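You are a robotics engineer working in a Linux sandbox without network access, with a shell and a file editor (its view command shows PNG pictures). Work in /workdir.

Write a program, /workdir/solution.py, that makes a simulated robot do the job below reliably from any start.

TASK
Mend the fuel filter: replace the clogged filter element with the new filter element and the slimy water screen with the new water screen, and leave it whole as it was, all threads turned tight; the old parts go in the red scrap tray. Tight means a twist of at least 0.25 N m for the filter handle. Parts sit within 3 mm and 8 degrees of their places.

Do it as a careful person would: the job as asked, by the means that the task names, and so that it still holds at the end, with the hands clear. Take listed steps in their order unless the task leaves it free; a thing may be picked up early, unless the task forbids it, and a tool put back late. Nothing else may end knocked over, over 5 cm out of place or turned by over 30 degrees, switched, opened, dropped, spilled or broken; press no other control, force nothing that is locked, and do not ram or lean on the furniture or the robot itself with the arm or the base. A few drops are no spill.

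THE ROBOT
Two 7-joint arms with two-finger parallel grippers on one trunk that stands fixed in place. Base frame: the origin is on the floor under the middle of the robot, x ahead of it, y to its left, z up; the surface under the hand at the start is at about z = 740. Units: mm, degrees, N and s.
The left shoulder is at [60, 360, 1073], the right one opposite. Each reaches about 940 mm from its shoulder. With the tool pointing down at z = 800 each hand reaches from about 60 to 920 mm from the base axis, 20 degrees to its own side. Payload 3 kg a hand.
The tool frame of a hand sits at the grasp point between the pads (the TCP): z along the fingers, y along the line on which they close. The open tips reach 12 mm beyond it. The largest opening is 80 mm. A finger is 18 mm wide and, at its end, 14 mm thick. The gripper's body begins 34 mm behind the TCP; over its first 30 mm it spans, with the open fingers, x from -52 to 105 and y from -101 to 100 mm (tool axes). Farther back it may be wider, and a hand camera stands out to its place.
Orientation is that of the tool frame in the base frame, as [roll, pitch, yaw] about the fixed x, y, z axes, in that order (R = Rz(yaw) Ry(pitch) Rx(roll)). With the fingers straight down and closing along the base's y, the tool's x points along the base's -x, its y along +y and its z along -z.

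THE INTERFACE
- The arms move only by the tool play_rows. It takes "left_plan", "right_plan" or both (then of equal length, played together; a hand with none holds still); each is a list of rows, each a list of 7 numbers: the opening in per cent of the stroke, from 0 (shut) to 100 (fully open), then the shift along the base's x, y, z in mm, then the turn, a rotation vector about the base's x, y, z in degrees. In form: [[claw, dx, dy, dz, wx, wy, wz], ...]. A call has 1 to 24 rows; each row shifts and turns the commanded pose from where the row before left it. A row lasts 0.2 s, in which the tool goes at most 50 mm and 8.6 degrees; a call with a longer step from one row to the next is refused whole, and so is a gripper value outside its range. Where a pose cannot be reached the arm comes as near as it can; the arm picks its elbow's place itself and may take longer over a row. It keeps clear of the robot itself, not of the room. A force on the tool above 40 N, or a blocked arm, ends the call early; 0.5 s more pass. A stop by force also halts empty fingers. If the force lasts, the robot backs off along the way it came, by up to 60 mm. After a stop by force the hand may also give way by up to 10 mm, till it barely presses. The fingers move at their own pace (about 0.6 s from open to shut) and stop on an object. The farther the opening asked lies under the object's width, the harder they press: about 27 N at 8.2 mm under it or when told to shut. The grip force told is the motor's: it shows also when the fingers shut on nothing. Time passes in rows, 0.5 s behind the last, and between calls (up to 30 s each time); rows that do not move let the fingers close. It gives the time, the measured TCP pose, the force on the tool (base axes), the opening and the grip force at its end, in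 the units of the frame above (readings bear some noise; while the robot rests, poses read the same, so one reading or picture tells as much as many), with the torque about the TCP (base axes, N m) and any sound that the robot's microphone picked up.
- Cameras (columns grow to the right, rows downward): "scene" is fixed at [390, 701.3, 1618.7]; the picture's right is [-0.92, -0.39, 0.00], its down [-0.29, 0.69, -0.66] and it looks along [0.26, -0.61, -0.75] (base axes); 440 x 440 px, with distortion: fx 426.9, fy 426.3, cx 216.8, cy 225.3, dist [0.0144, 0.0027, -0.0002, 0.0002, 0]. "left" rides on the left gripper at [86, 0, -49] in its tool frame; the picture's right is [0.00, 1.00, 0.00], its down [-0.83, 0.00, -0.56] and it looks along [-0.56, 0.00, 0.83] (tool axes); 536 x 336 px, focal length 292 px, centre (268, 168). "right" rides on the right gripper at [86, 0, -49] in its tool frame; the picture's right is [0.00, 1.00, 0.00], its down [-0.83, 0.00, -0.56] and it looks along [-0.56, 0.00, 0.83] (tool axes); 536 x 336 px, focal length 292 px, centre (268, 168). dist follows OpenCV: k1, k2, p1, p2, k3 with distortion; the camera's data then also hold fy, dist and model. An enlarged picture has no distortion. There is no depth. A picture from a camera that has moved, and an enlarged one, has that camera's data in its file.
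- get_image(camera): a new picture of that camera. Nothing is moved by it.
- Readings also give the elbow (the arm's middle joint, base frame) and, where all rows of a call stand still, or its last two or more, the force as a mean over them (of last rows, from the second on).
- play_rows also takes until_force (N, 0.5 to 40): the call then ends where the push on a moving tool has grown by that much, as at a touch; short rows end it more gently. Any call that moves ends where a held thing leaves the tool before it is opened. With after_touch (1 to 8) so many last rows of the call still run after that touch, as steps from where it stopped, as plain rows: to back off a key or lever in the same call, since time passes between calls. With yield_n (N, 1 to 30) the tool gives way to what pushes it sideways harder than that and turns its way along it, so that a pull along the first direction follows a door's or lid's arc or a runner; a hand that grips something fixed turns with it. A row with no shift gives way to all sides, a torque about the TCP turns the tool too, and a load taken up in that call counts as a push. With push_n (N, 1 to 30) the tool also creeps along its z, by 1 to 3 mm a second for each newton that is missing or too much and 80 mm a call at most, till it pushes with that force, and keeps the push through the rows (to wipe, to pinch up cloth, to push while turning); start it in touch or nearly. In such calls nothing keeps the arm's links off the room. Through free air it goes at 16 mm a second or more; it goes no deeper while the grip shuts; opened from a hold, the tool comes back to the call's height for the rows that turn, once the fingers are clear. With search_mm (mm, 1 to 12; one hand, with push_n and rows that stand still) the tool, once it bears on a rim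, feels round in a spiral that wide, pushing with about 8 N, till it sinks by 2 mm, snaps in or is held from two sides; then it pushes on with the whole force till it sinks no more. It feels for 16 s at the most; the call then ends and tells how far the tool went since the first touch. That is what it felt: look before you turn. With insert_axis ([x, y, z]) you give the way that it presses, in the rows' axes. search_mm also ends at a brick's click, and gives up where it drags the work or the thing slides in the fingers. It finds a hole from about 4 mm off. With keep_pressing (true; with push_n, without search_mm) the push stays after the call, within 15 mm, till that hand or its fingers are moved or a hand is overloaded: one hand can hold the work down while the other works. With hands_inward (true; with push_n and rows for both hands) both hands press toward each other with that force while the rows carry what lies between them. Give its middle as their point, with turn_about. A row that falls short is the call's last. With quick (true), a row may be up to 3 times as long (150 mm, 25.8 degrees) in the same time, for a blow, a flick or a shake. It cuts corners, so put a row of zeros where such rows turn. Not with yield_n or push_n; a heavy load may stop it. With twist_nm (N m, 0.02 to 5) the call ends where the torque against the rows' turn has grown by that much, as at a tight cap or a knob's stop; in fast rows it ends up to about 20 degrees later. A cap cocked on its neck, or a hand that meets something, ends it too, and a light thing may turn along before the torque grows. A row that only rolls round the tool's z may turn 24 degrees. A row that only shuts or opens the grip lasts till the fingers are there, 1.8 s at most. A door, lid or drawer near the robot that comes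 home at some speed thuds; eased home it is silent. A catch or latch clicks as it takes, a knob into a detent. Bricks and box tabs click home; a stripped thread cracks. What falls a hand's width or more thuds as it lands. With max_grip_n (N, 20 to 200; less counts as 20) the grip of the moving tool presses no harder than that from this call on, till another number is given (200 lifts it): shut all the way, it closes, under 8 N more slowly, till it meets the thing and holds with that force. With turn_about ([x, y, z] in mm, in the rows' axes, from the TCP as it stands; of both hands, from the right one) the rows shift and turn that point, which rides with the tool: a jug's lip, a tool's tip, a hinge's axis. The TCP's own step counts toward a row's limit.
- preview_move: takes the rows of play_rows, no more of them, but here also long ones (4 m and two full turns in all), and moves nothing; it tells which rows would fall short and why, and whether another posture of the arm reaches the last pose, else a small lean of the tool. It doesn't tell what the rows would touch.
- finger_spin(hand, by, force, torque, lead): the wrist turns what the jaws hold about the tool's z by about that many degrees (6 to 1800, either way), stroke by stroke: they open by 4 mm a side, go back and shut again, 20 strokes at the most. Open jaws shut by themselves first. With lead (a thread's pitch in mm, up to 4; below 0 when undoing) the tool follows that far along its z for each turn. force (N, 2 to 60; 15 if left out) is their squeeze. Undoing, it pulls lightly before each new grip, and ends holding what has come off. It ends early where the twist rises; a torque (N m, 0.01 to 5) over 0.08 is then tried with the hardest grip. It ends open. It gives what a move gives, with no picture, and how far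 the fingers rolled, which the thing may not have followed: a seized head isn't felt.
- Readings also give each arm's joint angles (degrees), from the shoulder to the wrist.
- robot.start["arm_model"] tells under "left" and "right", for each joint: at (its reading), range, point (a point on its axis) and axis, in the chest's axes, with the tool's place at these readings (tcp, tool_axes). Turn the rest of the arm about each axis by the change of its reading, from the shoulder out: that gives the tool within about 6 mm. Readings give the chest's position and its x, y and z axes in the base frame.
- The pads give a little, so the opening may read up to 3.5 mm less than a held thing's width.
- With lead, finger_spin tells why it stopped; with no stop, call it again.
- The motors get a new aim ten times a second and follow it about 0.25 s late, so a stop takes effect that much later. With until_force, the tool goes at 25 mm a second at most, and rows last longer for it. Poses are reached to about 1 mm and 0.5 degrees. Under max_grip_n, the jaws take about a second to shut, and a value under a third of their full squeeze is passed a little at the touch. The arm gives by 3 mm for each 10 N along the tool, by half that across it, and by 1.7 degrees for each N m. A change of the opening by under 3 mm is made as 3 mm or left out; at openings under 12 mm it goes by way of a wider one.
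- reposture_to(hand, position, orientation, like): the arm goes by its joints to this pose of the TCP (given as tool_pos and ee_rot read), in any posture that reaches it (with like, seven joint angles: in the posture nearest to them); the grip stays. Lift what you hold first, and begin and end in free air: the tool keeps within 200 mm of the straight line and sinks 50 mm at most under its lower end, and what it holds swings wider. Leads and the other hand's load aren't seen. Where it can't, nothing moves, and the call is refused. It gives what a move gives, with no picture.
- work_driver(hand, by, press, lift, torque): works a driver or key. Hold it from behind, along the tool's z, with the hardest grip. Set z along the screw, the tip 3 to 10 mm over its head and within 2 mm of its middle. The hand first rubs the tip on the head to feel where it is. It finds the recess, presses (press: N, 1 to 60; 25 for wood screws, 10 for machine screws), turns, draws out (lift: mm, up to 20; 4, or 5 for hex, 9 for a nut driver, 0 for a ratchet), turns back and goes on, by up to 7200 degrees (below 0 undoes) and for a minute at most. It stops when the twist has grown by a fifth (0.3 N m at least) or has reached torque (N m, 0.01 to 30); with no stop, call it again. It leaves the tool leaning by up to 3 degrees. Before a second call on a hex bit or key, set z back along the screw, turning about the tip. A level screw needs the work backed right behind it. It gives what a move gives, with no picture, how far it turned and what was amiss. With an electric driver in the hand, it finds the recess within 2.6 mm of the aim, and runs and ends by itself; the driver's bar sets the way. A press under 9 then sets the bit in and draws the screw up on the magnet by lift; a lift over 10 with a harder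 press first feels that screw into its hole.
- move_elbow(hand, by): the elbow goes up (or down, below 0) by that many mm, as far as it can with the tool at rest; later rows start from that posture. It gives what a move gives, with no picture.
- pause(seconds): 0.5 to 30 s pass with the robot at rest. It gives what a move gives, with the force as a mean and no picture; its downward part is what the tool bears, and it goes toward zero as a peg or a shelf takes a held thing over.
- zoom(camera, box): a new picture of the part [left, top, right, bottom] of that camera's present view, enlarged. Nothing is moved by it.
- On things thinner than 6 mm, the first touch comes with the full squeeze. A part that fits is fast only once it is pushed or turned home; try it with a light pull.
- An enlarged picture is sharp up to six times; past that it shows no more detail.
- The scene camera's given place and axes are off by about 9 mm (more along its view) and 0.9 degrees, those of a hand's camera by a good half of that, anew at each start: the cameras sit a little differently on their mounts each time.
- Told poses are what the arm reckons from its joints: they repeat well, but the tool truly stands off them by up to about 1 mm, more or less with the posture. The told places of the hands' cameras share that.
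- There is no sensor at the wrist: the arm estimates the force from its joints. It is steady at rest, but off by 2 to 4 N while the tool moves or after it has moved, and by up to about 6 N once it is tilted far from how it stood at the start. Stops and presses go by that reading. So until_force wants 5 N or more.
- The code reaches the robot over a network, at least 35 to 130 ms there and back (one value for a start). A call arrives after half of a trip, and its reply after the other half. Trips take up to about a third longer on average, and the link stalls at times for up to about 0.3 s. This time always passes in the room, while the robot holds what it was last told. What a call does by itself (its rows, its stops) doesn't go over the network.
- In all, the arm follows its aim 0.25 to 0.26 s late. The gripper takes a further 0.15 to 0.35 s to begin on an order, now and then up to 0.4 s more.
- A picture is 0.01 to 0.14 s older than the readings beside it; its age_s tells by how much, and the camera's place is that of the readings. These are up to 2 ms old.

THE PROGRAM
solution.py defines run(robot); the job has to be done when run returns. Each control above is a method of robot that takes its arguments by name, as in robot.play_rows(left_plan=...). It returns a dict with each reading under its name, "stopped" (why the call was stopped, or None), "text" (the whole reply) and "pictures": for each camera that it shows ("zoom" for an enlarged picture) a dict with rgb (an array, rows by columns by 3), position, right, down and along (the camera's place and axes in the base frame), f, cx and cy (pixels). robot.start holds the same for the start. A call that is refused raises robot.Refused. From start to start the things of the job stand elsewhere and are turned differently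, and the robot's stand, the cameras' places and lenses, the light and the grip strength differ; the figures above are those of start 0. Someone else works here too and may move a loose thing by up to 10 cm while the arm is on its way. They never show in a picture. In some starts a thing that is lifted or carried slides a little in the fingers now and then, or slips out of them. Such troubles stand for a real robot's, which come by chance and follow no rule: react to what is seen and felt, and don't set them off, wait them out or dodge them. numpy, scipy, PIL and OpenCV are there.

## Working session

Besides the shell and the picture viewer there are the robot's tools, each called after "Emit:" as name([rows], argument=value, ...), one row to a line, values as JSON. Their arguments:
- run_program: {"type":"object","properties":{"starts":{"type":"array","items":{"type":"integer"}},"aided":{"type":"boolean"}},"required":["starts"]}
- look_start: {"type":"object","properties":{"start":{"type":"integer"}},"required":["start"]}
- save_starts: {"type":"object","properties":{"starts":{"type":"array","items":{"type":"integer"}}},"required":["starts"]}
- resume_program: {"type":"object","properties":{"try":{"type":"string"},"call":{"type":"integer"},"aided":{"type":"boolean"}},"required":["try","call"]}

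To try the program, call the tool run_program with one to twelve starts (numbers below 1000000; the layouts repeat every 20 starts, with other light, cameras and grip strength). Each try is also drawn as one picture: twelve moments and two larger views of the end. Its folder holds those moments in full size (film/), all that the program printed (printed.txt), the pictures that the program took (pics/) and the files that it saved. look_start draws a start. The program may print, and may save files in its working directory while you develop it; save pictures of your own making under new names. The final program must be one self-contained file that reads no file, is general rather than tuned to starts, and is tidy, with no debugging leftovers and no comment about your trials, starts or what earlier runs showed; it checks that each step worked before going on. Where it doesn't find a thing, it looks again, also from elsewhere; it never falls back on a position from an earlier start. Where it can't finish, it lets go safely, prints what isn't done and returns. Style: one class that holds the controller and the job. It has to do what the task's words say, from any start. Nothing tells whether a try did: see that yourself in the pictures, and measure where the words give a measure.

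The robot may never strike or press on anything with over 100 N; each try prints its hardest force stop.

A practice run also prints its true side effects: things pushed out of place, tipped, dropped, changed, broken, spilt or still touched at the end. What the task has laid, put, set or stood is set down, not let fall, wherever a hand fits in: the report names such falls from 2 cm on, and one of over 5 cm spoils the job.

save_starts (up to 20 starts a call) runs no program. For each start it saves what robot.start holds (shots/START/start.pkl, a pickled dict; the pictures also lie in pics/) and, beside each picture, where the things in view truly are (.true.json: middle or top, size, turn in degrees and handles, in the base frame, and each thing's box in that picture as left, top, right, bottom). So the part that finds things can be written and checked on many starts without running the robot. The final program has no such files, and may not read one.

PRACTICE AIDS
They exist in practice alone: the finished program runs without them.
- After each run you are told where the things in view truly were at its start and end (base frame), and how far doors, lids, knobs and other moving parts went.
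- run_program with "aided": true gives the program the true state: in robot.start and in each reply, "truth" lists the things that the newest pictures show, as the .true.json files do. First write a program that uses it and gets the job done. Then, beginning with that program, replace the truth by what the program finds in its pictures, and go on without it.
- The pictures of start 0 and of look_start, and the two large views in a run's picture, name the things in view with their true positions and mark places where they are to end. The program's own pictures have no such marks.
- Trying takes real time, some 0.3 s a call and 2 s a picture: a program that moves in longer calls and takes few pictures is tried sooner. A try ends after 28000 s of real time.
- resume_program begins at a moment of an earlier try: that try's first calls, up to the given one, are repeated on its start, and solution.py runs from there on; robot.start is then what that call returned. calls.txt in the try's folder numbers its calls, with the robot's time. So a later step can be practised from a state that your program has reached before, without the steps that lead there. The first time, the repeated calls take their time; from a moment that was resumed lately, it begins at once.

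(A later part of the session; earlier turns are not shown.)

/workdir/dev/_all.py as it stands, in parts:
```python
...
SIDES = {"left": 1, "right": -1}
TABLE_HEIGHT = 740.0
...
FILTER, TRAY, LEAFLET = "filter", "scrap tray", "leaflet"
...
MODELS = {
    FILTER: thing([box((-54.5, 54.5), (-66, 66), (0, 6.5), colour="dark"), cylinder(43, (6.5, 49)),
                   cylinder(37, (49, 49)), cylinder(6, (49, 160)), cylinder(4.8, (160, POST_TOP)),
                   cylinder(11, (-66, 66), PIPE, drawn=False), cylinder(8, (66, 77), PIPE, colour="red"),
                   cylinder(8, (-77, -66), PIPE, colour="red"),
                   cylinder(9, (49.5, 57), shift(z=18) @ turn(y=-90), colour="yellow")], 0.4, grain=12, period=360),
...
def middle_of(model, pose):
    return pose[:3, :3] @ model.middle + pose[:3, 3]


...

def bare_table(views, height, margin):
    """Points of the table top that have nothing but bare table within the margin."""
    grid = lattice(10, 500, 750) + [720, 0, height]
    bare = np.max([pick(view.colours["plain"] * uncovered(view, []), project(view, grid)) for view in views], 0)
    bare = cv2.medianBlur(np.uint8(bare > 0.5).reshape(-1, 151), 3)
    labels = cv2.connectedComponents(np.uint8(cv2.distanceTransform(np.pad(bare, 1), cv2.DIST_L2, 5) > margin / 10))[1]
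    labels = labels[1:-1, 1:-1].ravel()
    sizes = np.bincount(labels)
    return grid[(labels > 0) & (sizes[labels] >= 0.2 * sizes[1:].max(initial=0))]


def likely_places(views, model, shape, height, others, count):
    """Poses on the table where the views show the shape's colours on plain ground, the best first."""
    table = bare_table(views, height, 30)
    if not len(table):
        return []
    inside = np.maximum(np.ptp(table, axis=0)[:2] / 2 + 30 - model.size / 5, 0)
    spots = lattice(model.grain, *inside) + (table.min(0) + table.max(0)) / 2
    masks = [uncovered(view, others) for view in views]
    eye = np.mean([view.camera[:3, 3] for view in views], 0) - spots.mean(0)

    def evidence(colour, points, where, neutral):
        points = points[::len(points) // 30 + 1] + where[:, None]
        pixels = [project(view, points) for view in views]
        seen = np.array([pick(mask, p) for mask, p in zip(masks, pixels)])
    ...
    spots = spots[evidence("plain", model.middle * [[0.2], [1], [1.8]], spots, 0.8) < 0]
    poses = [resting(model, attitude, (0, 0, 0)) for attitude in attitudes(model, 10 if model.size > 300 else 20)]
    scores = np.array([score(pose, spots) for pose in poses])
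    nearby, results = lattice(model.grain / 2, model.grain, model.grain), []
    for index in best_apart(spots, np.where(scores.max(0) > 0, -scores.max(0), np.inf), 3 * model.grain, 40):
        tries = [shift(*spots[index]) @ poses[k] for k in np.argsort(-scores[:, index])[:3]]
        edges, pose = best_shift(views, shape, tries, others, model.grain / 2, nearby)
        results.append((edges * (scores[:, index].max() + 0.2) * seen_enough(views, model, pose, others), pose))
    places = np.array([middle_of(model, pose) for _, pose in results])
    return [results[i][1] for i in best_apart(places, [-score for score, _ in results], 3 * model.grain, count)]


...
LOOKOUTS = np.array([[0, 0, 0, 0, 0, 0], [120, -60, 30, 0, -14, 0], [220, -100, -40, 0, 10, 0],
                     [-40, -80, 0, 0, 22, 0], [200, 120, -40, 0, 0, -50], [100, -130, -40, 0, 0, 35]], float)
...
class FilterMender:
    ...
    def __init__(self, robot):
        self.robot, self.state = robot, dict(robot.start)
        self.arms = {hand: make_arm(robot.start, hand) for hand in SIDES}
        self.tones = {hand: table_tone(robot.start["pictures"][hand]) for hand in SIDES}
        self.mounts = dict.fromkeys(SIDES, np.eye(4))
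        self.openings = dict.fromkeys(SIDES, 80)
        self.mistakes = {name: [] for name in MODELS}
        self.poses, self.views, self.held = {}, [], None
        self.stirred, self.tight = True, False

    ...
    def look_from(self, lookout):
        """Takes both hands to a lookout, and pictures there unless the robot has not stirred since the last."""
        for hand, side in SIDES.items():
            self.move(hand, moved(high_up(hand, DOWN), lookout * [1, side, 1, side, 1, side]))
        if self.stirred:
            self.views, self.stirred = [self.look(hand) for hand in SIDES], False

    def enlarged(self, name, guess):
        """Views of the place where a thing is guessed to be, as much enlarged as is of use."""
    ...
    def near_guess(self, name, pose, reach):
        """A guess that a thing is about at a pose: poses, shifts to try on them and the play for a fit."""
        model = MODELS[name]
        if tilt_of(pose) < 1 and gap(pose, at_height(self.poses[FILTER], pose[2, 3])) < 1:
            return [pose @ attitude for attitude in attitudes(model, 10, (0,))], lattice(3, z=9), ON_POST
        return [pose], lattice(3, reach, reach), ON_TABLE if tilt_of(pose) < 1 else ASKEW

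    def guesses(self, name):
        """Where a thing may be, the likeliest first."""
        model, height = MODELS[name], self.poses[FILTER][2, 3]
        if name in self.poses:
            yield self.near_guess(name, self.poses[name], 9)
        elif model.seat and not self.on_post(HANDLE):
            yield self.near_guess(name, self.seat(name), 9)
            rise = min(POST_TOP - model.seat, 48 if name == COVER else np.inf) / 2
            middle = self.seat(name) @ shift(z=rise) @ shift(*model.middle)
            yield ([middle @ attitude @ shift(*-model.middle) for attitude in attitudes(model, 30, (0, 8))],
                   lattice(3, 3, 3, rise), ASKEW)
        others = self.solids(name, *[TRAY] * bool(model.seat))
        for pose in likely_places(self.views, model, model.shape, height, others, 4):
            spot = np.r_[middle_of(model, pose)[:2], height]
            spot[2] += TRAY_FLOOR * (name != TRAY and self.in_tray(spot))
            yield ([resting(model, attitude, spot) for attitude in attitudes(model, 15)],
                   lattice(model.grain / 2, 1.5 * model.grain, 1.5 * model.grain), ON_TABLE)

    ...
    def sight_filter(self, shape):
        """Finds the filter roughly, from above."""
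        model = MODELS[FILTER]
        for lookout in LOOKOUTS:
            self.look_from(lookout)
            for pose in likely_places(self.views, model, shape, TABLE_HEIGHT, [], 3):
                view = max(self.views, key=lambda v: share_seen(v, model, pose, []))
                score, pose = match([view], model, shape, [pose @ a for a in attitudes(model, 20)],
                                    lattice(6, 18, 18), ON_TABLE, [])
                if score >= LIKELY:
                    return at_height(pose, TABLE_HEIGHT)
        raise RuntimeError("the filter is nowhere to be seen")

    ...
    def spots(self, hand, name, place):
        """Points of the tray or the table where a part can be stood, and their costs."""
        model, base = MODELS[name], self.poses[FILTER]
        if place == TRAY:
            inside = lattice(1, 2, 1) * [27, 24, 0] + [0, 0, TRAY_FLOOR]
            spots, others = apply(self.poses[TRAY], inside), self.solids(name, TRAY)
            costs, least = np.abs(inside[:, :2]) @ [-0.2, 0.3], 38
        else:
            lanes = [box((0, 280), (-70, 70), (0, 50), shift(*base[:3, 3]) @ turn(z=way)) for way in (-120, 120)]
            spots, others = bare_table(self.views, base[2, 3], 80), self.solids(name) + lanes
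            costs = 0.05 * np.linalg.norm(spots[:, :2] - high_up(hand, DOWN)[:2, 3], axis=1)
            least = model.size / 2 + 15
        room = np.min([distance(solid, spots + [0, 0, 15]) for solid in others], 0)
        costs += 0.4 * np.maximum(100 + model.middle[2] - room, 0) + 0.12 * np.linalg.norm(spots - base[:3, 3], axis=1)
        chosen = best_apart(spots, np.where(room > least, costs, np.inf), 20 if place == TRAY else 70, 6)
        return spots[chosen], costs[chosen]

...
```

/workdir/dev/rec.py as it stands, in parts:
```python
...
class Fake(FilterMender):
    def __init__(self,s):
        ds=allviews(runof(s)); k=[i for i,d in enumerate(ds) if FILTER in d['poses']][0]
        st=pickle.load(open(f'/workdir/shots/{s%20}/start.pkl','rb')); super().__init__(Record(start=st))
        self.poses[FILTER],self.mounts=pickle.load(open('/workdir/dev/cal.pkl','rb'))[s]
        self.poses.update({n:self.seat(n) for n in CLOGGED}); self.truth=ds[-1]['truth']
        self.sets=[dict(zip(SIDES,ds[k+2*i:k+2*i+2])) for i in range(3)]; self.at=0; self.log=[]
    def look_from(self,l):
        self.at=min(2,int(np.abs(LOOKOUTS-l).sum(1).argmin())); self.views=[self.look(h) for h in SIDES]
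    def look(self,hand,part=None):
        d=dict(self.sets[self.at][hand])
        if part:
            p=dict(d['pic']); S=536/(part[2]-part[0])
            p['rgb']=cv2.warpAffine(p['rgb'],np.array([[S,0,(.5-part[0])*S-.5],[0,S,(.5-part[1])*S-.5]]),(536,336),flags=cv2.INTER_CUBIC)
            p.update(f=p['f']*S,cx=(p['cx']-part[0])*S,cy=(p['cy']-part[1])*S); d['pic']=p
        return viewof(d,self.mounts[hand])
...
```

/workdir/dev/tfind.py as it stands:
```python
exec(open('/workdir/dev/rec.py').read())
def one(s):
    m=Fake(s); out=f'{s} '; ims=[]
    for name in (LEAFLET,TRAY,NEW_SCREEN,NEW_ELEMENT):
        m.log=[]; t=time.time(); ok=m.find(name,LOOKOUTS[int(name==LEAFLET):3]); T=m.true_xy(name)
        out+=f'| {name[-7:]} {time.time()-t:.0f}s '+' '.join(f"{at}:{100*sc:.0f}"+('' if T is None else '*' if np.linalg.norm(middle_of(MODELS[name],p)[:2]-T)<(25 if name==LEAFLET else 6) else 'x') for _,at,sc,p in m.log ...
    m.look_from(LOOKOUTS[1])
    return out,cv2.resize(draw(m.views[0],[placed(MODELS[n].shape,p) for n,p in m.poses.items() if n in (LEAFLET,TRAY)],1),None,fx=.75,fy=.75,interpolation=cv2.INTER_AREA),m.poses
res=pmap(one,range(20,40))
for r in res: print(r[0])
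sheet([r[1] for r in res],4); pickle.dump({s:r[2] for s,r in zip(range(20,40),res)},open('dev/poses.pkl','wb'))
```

View /workdir/dev/m.png

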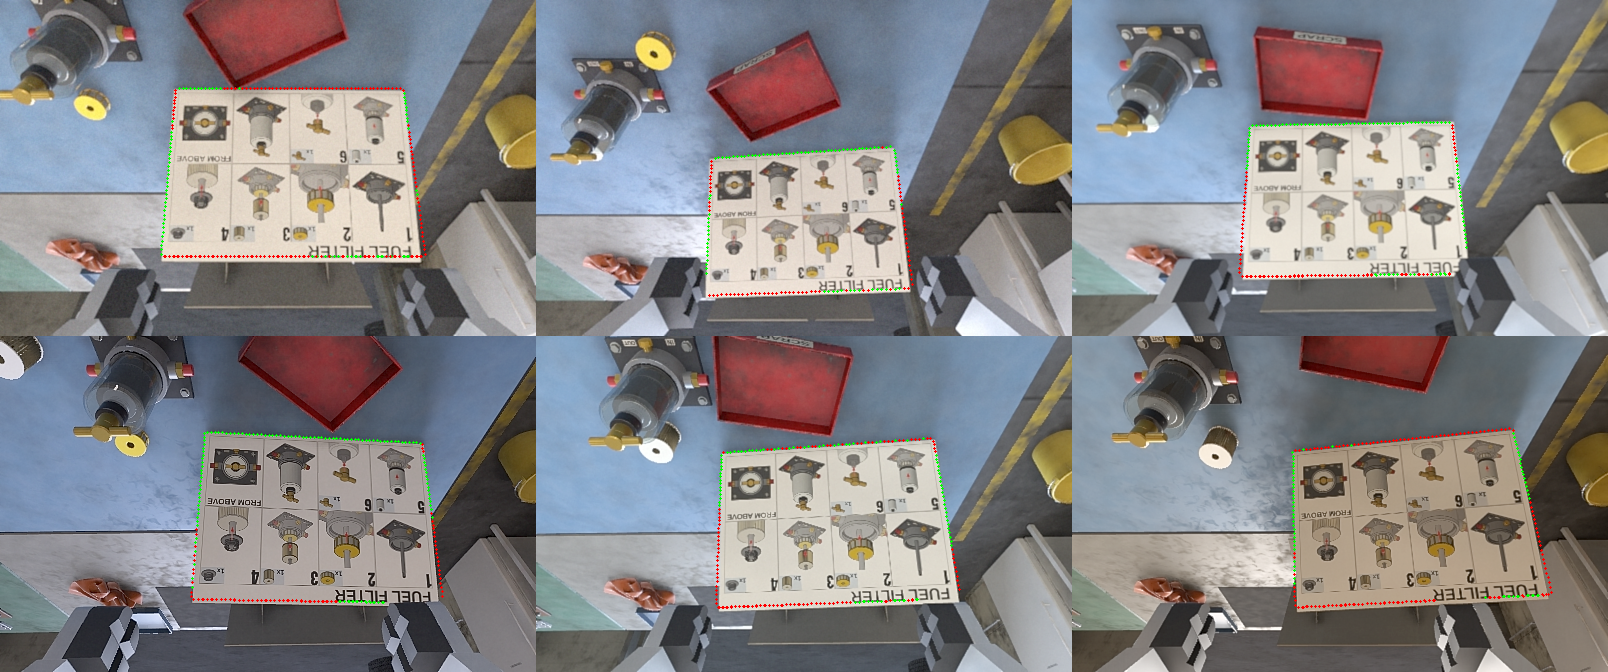

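```bash
cd /workdir && cat > dev/ed.py <<'EOF'
def sub(s,old,new):
    assert s.count(old)==1,(s.count(old),old); return s.replace(old,new)
def cut(s,a,b,new):
    i=s.index(a); j=s.index(b,i) if b else len(s); return s[:i]+new+s[j:]
import glob
class F:
    def __init__(self,k): self.p=glob.glob(f'/workdir/src/{k}_*.py')[0] if len(k)==1 else '/workdir/'+k
    def __enter__(self): self.s=open(self.p).read(); return self
    def sub(self,a,b): self.s=sub(self.s,a,b)
    def cut(self,a,b,c): self.s=cut(self.s,a,b,c)
    def __exit__(self,t,*a):
        if t is None: open(self.p,'w').write(self.s)
EOF
python - <<'EOF'
exec(open('/workdir/dev/ed.py').read())
with F('c') as f:
    f.sub('def bare_table(views, height, margin):','def bare_table(views, margin):')
    f.sub('[720, 0, height]','[720, 0, TABLE_HEIGHT]')
    f.cut('def likely_places(','    inside = ','''def likely_places(views, model, shape, table, others, count):
    """Poses, within the span of some points of the table, where the views show the shape's colours on plain ground."""
    if not len(table):
        return []
''')
    f.sub('''    places = np.array([middle_of(model, pose) for _, pose in results])
''','''    places = np.array([middle_of(model, pose) for _, pose in results])
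''')
with F('e') as f:
    f.sub('self.poses, self.views, self.held = {}, [], None','self.poses, self.views, self.table, self.held = {}, [], np.zeros((0, 3)), None')
    f.sub('''[self.look(hand) for hand in SIDES], False
''','''[self.look(hand) for hand in SIDES], False
            self.table = np.unique(np.vstack([self.table, bare_table(self.views, 30)]), axis=0)
''')
    f.sub('model, height = MODELS[name], self.poses[FILTER][2, 3]','model = MODELS[name]')
    f.sub('likely_places(self.views, model, model.shape, height, others, 4)','likely_places(self.views, model, model.shape, self.table, others, 4)')
    f.sub('np.r_[middle_of(model, pose)[:2], height]','np.r_[middle_of(model, pose)[:2], TABLE_HEIGHT]')
    f.sub('shape, TABLE_HEIGHT, [], 3)','shape, self.table, [], 3)')
    f.sub('bare_table(self.views, base[2, 3], 80)','bare_table(self.views, 80)')
with F('dev/rec.py') as f:
    f.sub("self.views=[self.look(h) for h in SIDES]","self.views=[self.look(h) for h in SIDES]\n        self.table=np.unique(np.vstack([self.table,bare_table(self.views,30)]),axis=0)")
    f.sub("self.at=0; self.log=[]","self.at=0; self.log=[]; self.look_from(LOOKOUTS[0])")
with F('dev/tfind.py') as f:
    f.sub("    m.look_from(LOOKOUTS[1])\n","    m.look_from(LOOKOUTS[1]); out+=str((np.r_[m.table.min(0)[:2],m.table.max(0)[:2]]-np.tile(m.poses[FILTER][:2,3],2)).round(-1).astype(int))\n")
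EOF
export OMP_NUM_THREADS=1 OPENBLAS_NUM_THREADS=1; time python dev/tfind.py | cut -c1-200
```

```text
20 | leaflet 5s 1:119* | ap tray 2s 0:111* |  screen 1s 0:115* | element 6s 0:91* [-340 -570  400  570]
21 | leaflet 6s 1:37x 1:98* | ap tray 3s 0:98x |  screen 1s 0:84* | element 5s 0:118* [-340 -570  400  580]
22 | leaflet 3s 1:103* | ap tray 3s 0:109* |  screen 1s 0:111* | element 6s 0:118* [-250 -570  400  580]
23 | leaflet 15s 1:60x 1:21x 1:31x 1:60x 2:62x 2:29x 2:46x | ap tray 3s 0:122* |  screen 3s 0:116* | element 7s 0:124* [-240 -570  400  570]
24 | leaflet 5s 1:93* | ap tray 3s 0:113* |  screen 1s 0:112* | element 5s 0:107* [-240 -570  390  570]
25 | leaflet 3s 1:95* | ap tray 2s 0:112* |  screen 1s 1:107* | element 7s 0:113* [-250 -570  400  580]
26 | leaflet 4s 1:93* | ap tray 2s 0:114* |  screen 2s 0:90* | element 5s 0:134* [-230 -580  400  570]
27 | leaflet 4s 1:96* | ap tray 3s 0:110* |  screen 1s 0:96* | element 4s 0:130* [-240 -570  400  580]
28 | leaflet 12s 1:29x 1:58x 1:18x 1:54x 2:64x 2:50x 2:27x | ap tray 2s 0:108* |  screen 1s 0:132* | element 6s 0:109* [-240 -570  400  570]
29 | leaflet 4s 1:118* | ap tray 6s 0:102* |  screen 2s 0:115* | element 5s 0:129* [-340 -580  400  570]
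30 | leaflet 11s 1:55x 1:32x 1:51x 1:37x 2:73* 2:23x 2:38x | ap tray 2s 0:84* |  screen 1s 0:109* | element 5s 0:135* [-290 -570  390  580]
31 | leaflet 4s 1:112* | ap tray 3s 0:109* |  screen 3s 1:95* | element 5s 0:94* [-290 -570  390  570]
32 | leaflet 14s 1:32x 1:36x 1:60x 1:41x 2:42x 2:58* 2:41x | ap tray 2s 0:117* |  screen 1s 0:107* | element 6s 0:133* [-240 -570  410  580]
33 | leaflet 4s 1:95* | ap tray 3s 0:106* |  screen 2s 0:78* 0:94* | element 6s 0:113* [-240 -570  390  570]
34 | leaflet 3s 1:117* | ap tray 2s 0:125* |  screen 2s 0:85* | element 6s 0:125* [-370 -570  400  580]
35 | leaflet 4s 1:89* | ap tray 2s 0:112* |  screen 1s 0:106* | element 9s 0:112* [-240 -570  400  570]
36 | leaflet 5s 1:89* | ap tray 3s 0:111* |  screen 5s 0:74* 0:73* 0:84* | element 8s 0:113* [-230 -570  400  580]
37 | leaflet 7s 1:65 1:61 1:75 1:116 | ap tray 6s 0:103* |  screen 5s 1:60* 1:5x 2:74* 2:69* | element 9s 0:108* [-370 -570  400  570]
38 | leaflet 4s 1:88x | ap tray 5s 0:89* |  screen 2s 0:113* | element 5s 0:126* [-250 -570  390  570]
39 | leaflet 5s 1:109* | ap tray 2s 0:115* |  screen 2s 0:109* | element 7s 0:106* [-300 -570  400  570]
real	3m2.581s
user	5m43.906s
sys	0m1.647s
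```

```bash
cd /workdir && export OMP_NUM_THREADS=1 OPENBLAS_NUM_THREADS=1; time python dev/tplan.py 2>&1 | cut -c1-330
```

```text
multiprocessing.pool.RemoteTraceback: 
"""
Traceback (most recent call last):
  File "/workdir/dev/tplan.py", line 22, in one
    if not m.advance(): break
           ~~~~~~~~~^^
  File "/workdir/dev/_all.py", line 1479, in advance
    self.unscrew()
    ~~~~~~~~~~~~^^
  File "/workdir/dev/tplan.py", line 16, in unscrew
    p=self.choose(HANDLE,MODELS[HANDLE].usual,None,180); self.pick_up(p); self.at_=shift(z=25)@self.at_; self.deliver(ASIDE)
                                                                                                         ~~~~~~~~~~~~^^^^^^^
  File "/workdir/dev/tplan.py", line 13, in deliver
    h=self.held; self.held=None; c=next(self.carries(h,self.at_,self.set_downs(h,place),place)); self.note(h.name,c.pose)
                                                                ~~~~~~~~~~~~~~^^^^^^^^^
  File "/workdir/dev/_all.py", line 1239, in set_downs
    for (spot, cost), heading in itertools.product(spots * np.isfinite(awkward), ALL_ROUND):
                                                   ~~~~~~^~~~~~~~~~~~~~~~~~~~~~
TypeError: can't multiply sequence by non-int of type 'numpy.bool'
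"""

The above exception was the direct cause of the following exception:

Traceback (most recent call last):
  File "/workdir/dev/tplan.py", line 26, in <module>
    for r in pmap(one,[int(a) for a in sys.argv[1:]] or range(20,40)): print(r)
             ~~~~^^^^^^^^^^^^^^^^^^^^^^^^^^^^^^^^^^^^^^^^^^^^^^^^^^^^
  File "<string>", line 19, in pmap
TypeError: can't multiply sequence by non-int of type 'numpy.bool'
real	0m4.258s
user	0m6.914s
sys	0m0.413s
```

```bash
cd /workdir && wc -l src/*.py && cat src/a_geometry.py src/b_models.py
```

```text
  218 src/a_geometry.py
  128 src/b_models.py
  311 src/c_vision.py
  147 src/d_arms.py
  702 src/e_job.py
 1506 total
"""Mends the fuel filter: a new water screen and a new element go in, the old ones go to the scrap tray.

Every thing is a small model of boxes and cylinders.  The models are fitted to the edges in the hand
cameras' pictures, and the same models keep the planned moves clear of the things.  Units are mm,
degrees and N; a pose is a 4 x 4 matrix.
"""
import contextlib
import functools
import itertools
from types import SimpleNamespace as Record

import cv2
import numpy as np
from scipy.ndimage import map_coordinates
from scipy.spatial.transform import Rotation


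# ---------------------------------------------------------------------------------------------- poses

def shift(x=0.0, y=0.0, z=0.0):
    pose = np.eye(4)
    pose[:3, 3] = x, y, z
    return pose


def motion(step):
    """The pose of a six-vector: a shift and a rotation vector."""
    pose = shift(*step[:3])
    pose[:3, :3] = cv2.Rodrigues(np.radians(np.array(step[3:], float)))[0]
    return pose


def turn(x=0.0, y=0.0, z=0.0):
    return motion([0, 0, 0, x, y, z])


def apply(pose, points):
    return points @ np.swapaxes(pose[..., :3, :3], -1, -2) + pose[..., None, :3, 3]


def inverse(pose):
    return np.linalg.inv(pose)


def difference(start, end):
    """The shift and the rotation vector, both in base axes, that lead from one pose to another."""
    spin = Rotation.from_matrix(end[..., :3, :3] @ np.swapaxes(start[..., :3, :3], -1, -2))
    return np.concatenate([end[..., :3, 3] - start[..., :3, 3], spin.as_rotvec(degrees=True)], -1)


def moved(pose, step):
    """The pose after a shift and a turn about its own origin, both in base axes."""
    result = turn(*step[3:]) @ pose
    result[:3, 3] = pose[:3, 3] + step[:3]
    return result


def at_height(pose, z):
    return shift(z=z - pose[2, 3]) @ pose


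def between(start, end, mm, degrees):
    """Poses along the straight way from start to end, no farther apart than given."""
    step = difference(start, end)
    count = int(np.ceil(max(np.linalg.norm(step[:3]) / mm, np.linalg.norm(step[3:]) / degrees, 1e-3)))
    return [moved(start, step * (i + 1) / count) for i in range(count)]


def along(way, mm, degrees):
    """Poses from a way's first to its last, no farther apart than given."""
    return np.array([way[0]] + [pose for leg in itertools.pairwise(way) for pose in between(*leg, mm, degrees)])


def gap(first, second):
    return np.linalg.norm(first[:3, 3] - second[:3, 3])


def apart(first, second):
    """How much two poses differ, in mm and degrees alike."""
    return np.linalg.norm(difference(first, second))


def tilt_of(pose):
    return np.degrees(np.arccos(np.clip(pose[2, 2], -1, 1)))


def rolled(start, end):
    """How far a pose is turned about the z axis of another, between -90 and 270 degrees."""
    x, y, _ = start[:3, :3].T @ end[:3, 0]
    return (np.degrees(np.arctan2(y, x)) + 90) % 360 - 90


def lattice(step, x=0.0, y=0.0, z=0.0):
    """Points a step apart round the origin, out to the given distances."""
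    lines = [step * np.arange(-(reach // step), reach // step + 1) for reach in (x, y, z)]
    return np.stack(np.meshgrid(*lines, indexing="ij"), -1).reshape(-1, 3)


def best_apart(points, costs, spacing, count):
    """The indices of the cheapest points that keep some way from each other."""
    chosen, costs = [], np.array(costs, float)
    while len(chosen) < count and np.isfinite(costs).any():
        chosen.append(np.argmin(costs))
        costs[np.linalg.norm(points - points[chosen[-1]], axis=1) < spacing] = np.inf
    return chosen


# --------------------------------------------------------------------------------------------- solids

def box(x, y, z, frame=np.eye(4), colour=None, drawn=True, opaque=True, rounded=False, bore=0):
    """A solid between three pairs of bounds.  Its edges are looked for in pictures if it is `drawn`."""
    low, high = np.transpose([x, y, z]).astype(float)
    solid = Record(frame=np.eye(4), half=(high - low) / 2, rounded=rounded, bore=bore, colour=colour, drawn=drawn,
                   opaque=opaque)
    solid.marks = skin([solid], solid.half.max() / 2.5)
    solid.frame = frame @ shift(*(low + high) / 2)
    return solid


def cylinder(radius, z, frame=np.eye(4), **looks):
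    return box((-radius, radius), (-radius, radius), z, frame, rounded=True, **looks)


def placed(shape, pose, grow=0.0):
    return [Record(**dict(vars(s), frame=pose @ s.frame, half=s.half + grow)) for s in shape]


def distance(solid, points):
    """Signed distance of points from a solid."""
    local = np.abs((points - solid.frame[:3, 3]) @ solid.frame[:3, :3])
    if solid.rounded:
        out = np.stack([np.hypot(local[..., 0], local[..., 1]), local[..., 2]], -1) - solid.half[1:]
    else:
        out = local - solid.half
    return np.linalg.norm(np.maximum(out, 0), axis=-1) + np.minimum(out.max(-1), 0)


def skin(shape, step):
    """Points on the surface of a shape, about a step apart."""
    clouds = []
    for solid in shape:
        x, y, z = (np.linspace(-h, h, int(2 * h / step) + 2) for h in solid.half)
        if solid.rounded:
            angles = np.linspace(0, 2 * np.pi, int(2 * np.pi * x[-1] / step) + 6, endpoint=False)
            circle = np.c_[np.cos(angles), np.sin(angles)]
            levels = [(x[-1], level) for level in z] + [(r, end) for r in x[:-1] if r >= solid.bore for end in z[[0, -1]]]
            points = np.vstack([np.c_[circle * r, np.full(len(circle), level)] for r, level in levels])
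        else:
            points = np.stack(np.meshgrid(x, y, z), -1).reshape(-1, 3)
            points = points[np.isclose(np.abs(points), solid.half).any(1)]
        clouds.append(apply(solid.frame, points))
    return np.vstack(clouds)


def collides(cloud, poses, solids):
    """For each pose, whether it brings a point of the cloud into one of the solids."""
    points = apply(np.asarray(poses), cloud)
    low, high = points.min(1), points.max(1)
    hit = np.zeros(len(points), bool)
    for solid in solids:
        middle, reach = solid.frame[:3, 3], np.abs(solid.frame[:3, :3]) @ solid.half
        near = np.flatnonzero(~hit & (low < middle + reach).all(1) & (high > middle - reach).all(1))
        which, point = np.nonzero(np.abs(points[near, :, 2] - middle[2]) < reach[2])
        hit[near[which[distance(solid, points[near[which], point]) < 0]]] = True
    return hit


def hidden(shape, points, eye, grow=-0.3):
    """Which points cannot be seen from the eye because the shape is in the way."""
    result = np.zeros(len(points), bool)
    for solid in shape:
        half = solid.half + grow
        if not solid.opaque or half.min() <= 0:
            continue
        start = (points - solid.frame[:3, 3]) @ solid.frame[:3, :3]
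        way = (eye - points) @ solid.frame[:3, :3] + 1e-9
        ends = np.sort([(-half - start) / way, (half - start) / way], 0)
        enter, leave = np.maximum(ends[0].max(1), 0), np.minimum(ends[1].min(1), 1)
        if solid.rounded:
            speed = (way[:, :2] ** 2).sum(1)
            middle = -(start[:, :2] * way[:, :2]).sum(1) / speed
            width = np.sqrt(np.maximum(middle ** 2 - ((start[:, :2] ** 2).sum(1) - half[0] ** 2) / speed, 0))
            enter, leave = np.maximum(enter, middle - width), np.minimum(leave, middle + width)
            widest = np.max([np.hypot(*(start + share[:, None] * way)[:, :2].T) for share in (enter, leave)], 0)
            leave[widest < solid.bore - grow] = 0
        result |= enter < leave
    return result


def outline(shape, eye, step):
    """Points on the rims, corners and flanks of a shape that the eye sees, and the lines' directions."""
    points, ways = [], []
    for solid in shape:
        if not solid.drawn:
            continue
        half, lines, local = solid.half, [], []
        if solid.rounded:
            for radius, z in itertools.product({half[0], solid.bore} - {0}, {-half[2], half[2]}):
                angles = np.linspace(0, 2 * np.pi, int(2 * np.pi * radius / step) + 4, endpoint=False)
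                circle = np.c_[np.cos(angles), np.sin(angles), 0 * angles]
                local.append((circle * radius + [0, 0, z], circle[:, [1, 0, 2]] * [-1, 1, 0]))
            x, y, _ = (eye - solid.frame[:3, 3]) @ solid.frame[:3, :3]
            if np.hypot(x, y) > half[0]:
                flanks = np.arctan2(y, x) + np.array([-1, 1]) * np.arccos(half[0] / np.hypot(x, y))
                lines = [(half * [np.cos(a), np.sin(a), 0], 2) for a in flanks]
        else:
            lines = [(half * np.roll([0, a, b], axis), axis) for axis in range(3) for a in (-1, 1) for b in (-1, 1)]
        for middle, axis in lines:
            count = int(2 * half[axis] / step)
            way = np.tile(np.eye(3)[axis], (count, 1))
            local.append((middle + way * (np.arange(count)[:, None] - (count - 1) / 2) * step, way))
        points += [apply(solid.frame, p) for p, _ in local]
        ways += [w @ solid.frame[:3, :3].T for _, w in local]
    points, ways = np.vstack(points), np.vstack(ways)
    seen = ~hidden(shape, points, eye)
    return points[seen], ways[seen]


# --------------------------------------------------------------------------------------------- models

SIDES = {"left": 1, "right": -1}
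TABLE_HEIGHT = 740.0
POST_TOP = 174.0
TRAY_FLOOR = 4.0
REACH = 1020.0
PITCH = 1.5
THREAD_LENGTH = 6.5
ALL_ROUND = range(0, 360, 15)
RIGHTING = (0, 20, -20, 35, 45, 60, 70, -35, -45, -60)
TOPPLING = (90, 110, -110, 120, -120, 135, -135, 155, -155)

FILTER, TRAY, LEAFLET = "filter", "scrap tray", "leaflet"
HANDLE, COVER, SPRING = "filter handle", "filter cover", "spring plate"
OLD_ELEMENT, NEW_ELEMENT = "clogged filter element", "new filter element"
OLD_SCREEN, NEW_SCREEN = "slimy water screen", "new water screen"
POST, ASIDE = "post", "table"


def grips(level, width, leans, azimuths=ALL_ROUND):
    """Ways to pinch a part at a level of its axis, the best first.  A positive lean raises the camera."""
    return [Record(level=level, width=width, lean=lean, azimuths=azimuths) for lean in leans]


def thing(shape, good, grain=8, tilts=(0,), period=0, seat=None, usual=(), spare=(), seat_lean=None, wobble=20):
    """A model with its origin under its middle.

    It is sought in steps of `grain`, and a right fit reaches a likeness of about `good`.  It can rest at the
    `tilts`, to which it falls back from `wobble` degrees off, and it looks the same after a turn by `period`
    (0 if it is round).  On the post it sits at `seat`, where the hand may have to lean by `seat_lean`.
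    """
    cloud = skin(shape, grain)
    return Record(shape=shape, cloud=cloud, middle=np.array([0, 0, cloud[:, 2].max() / 2]), grain=grain,
                  size=np.linalg.norm(np.ptp(cloud, axis=0)), good=good, tilts=tilts, period=period, seat=seat,
                  usual=list(usual), spare=list(spare), seat_lean=seat_lean, wobble=wobble)


def element(cap, paper):
    shape = [cylinder(28, (0, 2), colour=cap, bore=7), cylinder(27.5, (2, 54), colour=paper, bore=7),
             cylinder(28, (54, 56), colour=cap, bore=7)]
    return thing(shape, 0.6, tilts=(0, 90), seat=66, usual=grips(46, 55, (50, 55, 60, 65)),
                 spare=grips(46, 55, RIGHTING) + grips(28, 55, TOPPLING[:3]))


def screen(colour, leans):
    return thing([cylinder(27, (0, 24), colour=colour, bore=7)], 0.55, tilts=(0, 90), seat=42, seat_lean=70,
                 usual=grips(21, 53, leans), spare=grips(17, 53, RIGHTING) + grips(12, 53, TOPPLING[:3]), wobble=30)


PIPE = shift(z=24) @ turn(x=90)
MODELS = {
    FILTER: thing([box((-54.5, 54.5), (-66, 66), (0, 6.5), colour="dark"), cylinder(43, (6.5, 49)),
                   cylinder(37, (49, 49)), cylinder(6, (49, 160)), cylinder(4.8, (160, POST_TOP)),
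                   cylinder(11, (-66, 66), PIPE, drawn=False), cylinder(8, (66, 77), PIPE, colour="red"),
                   cylinder(8, (-77, -66), PIPE, colour="red"),
                   cylinder(9, (49.5, 57), shift(z=18) @ turn(y=-90), colour="yellow")], 0.4, grain=12, period=360),
    TRAY: thing([box((-95, 95), (-65, 65), (0, TRAY_FLOOR), colour="red")]
                + [box((-100, 100), y, (0, 35), colour="red") for y in ((-70, -65), (65, 70))]
                + [box(x, (-70, 70), (0, 35), colour="red") for x in ((-100, -95), (95, 100))],
                0.45, grain=20, period=180),
    LEAFLET: thing([box((0, 3), (-210, 210), (0, 297), shift(x=-96) @ turn(y=27), colour="foreign"),
                    box((-20, 96), (-210, 210), (0, 140), drawn=False)], 0.75, grain=30, period=360),
    HANDLE: thing([cylinder(11, (0, 28), colour="yellow"),
                   cylinder(5.5, (-30, 30), shift(z=22.5) @ turn(y=90), colour="yellow")],
                  0.55, grain=6, tilts=(0, 90, 180), period=180, seat=161, usual=grips(18, 22, (0,), (0, 180)),
                  spare=grips(22.5, 60, RIGHTING + TOPPLING, (90, 270))),
    COVER: thing([cylinder(35.5, (0, 12), colour="dark", bore=32.3),
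                  cylinder(35.5, (12, 100), drawn=False, opaque=False),
                  cylinder(16, (99.5, 118.5), colour="dark", bore=6.5)],
                 0.5, tilts=(0, 90, 180), seat=42, usual=grips(117.5, 32, (0,)) + grips(118.5, 32, (-10, 10)),
                 spare=grips(114, 32, RIGHTING[1:]) + grips(60, 71, TOPPLING[:3]) + grips(10, 71, TOPPLING[3:])),
    SPRING: thing([cylinder(20, (0, 3), colour="steel", bore=6.5), cylinder(12, (3, 18), colour="steel", bore=9.5)],
                  0.5, grain=6, tilts=(0, 116, 180), seat=122, usual=grips(20, 25, (0, -10, 10)), wobble=45,
                  spare=grips(19, 25, RIGHTING[1:4]) + grips(1.5, 40, (90, 100, -70, -80, 0, 180, 155, -135))),
    OLD_ELEMENT: element("dark", "dark"),
    NEW_ELEMENT: element("white", "foreign"),
    OLD_SCREEN: screen("dark", (25, 30)),
    NEW_SCREEN: screen("yellow", (50, 45, 65)),
}
WRIST = 207.0
LENS = shift(86, 0, -49) @ turn(y=-34)
HAND_BODY = [box((-22, 22), (-102, 102), (-45, -34)), box((-32, 32), (-102, 102), (-100, -45)),
             box((-52, -32), (-15, 15), (-85, -45)), box((32, 92), (-8, 8), (-95, -68)),
             box((-12, 12), (-12, 12), (-30, -6), LENS), cylinder(48, (-WRIST, -100))]
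PAD_FACES = [box((8.9, 9), y, (-6, 9.1), colour="dark") for y in ((-49.3, -40), (40, 49.3))]


def fingers(opening):
    return [box((-x, x), (opening / 2, opening / 2 + thickness), z, turn(z=side))
            for x, thickness, z in ((9, 14, (-8, 12)), (10.5, 26, (-34, -8))) for side in (0, 180)]


@functools.cache
def hand_cloud(opening):
    return np.vstack([skin(HAND_BODY, 10), skin(fingers(opening), 6)])


def opening_for(grip):
    return min(80, grip.width + 22)


def middle_of(model, pose):
    return pose[:3, :3] @ model.middle + pose[:3, 3]


def resting(model, attitude, spot):
    """The pose of a thing that is turned as given, with its middle over the spot and its foot on it."""
    x, y, _ = middle_of(model, attitude)
    return shift(*spot) @ shift(-x, -y, -apply(attitude, model.cloud)[:, 2].min()) @ attitude


def nearest_alike(model, pose, other):
    """Of the poses in which a thing looks as it does in `pose`, the one that is turned most like the other."""
    angle = rolled(pose, other)
    return pose @ turn(z=model.period * round(angle / model.period) if model.period else angle)


def attitudes(model, step, tilts=None):
    """The ways in which a thing can rest, a step apart.  One with two like ends lies with its top to the robot."""
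    results = []
    for tilt in tilts or model.tilts:
        first = 180 if tilt == 90 and 180 not in model.tilts else 0
        headings = range(first, 360 if tilt % 180 else model.period or 1, step)
        results += [turn(z=heading) @ turn(x=tilt) for heading in headings]
    return results
```

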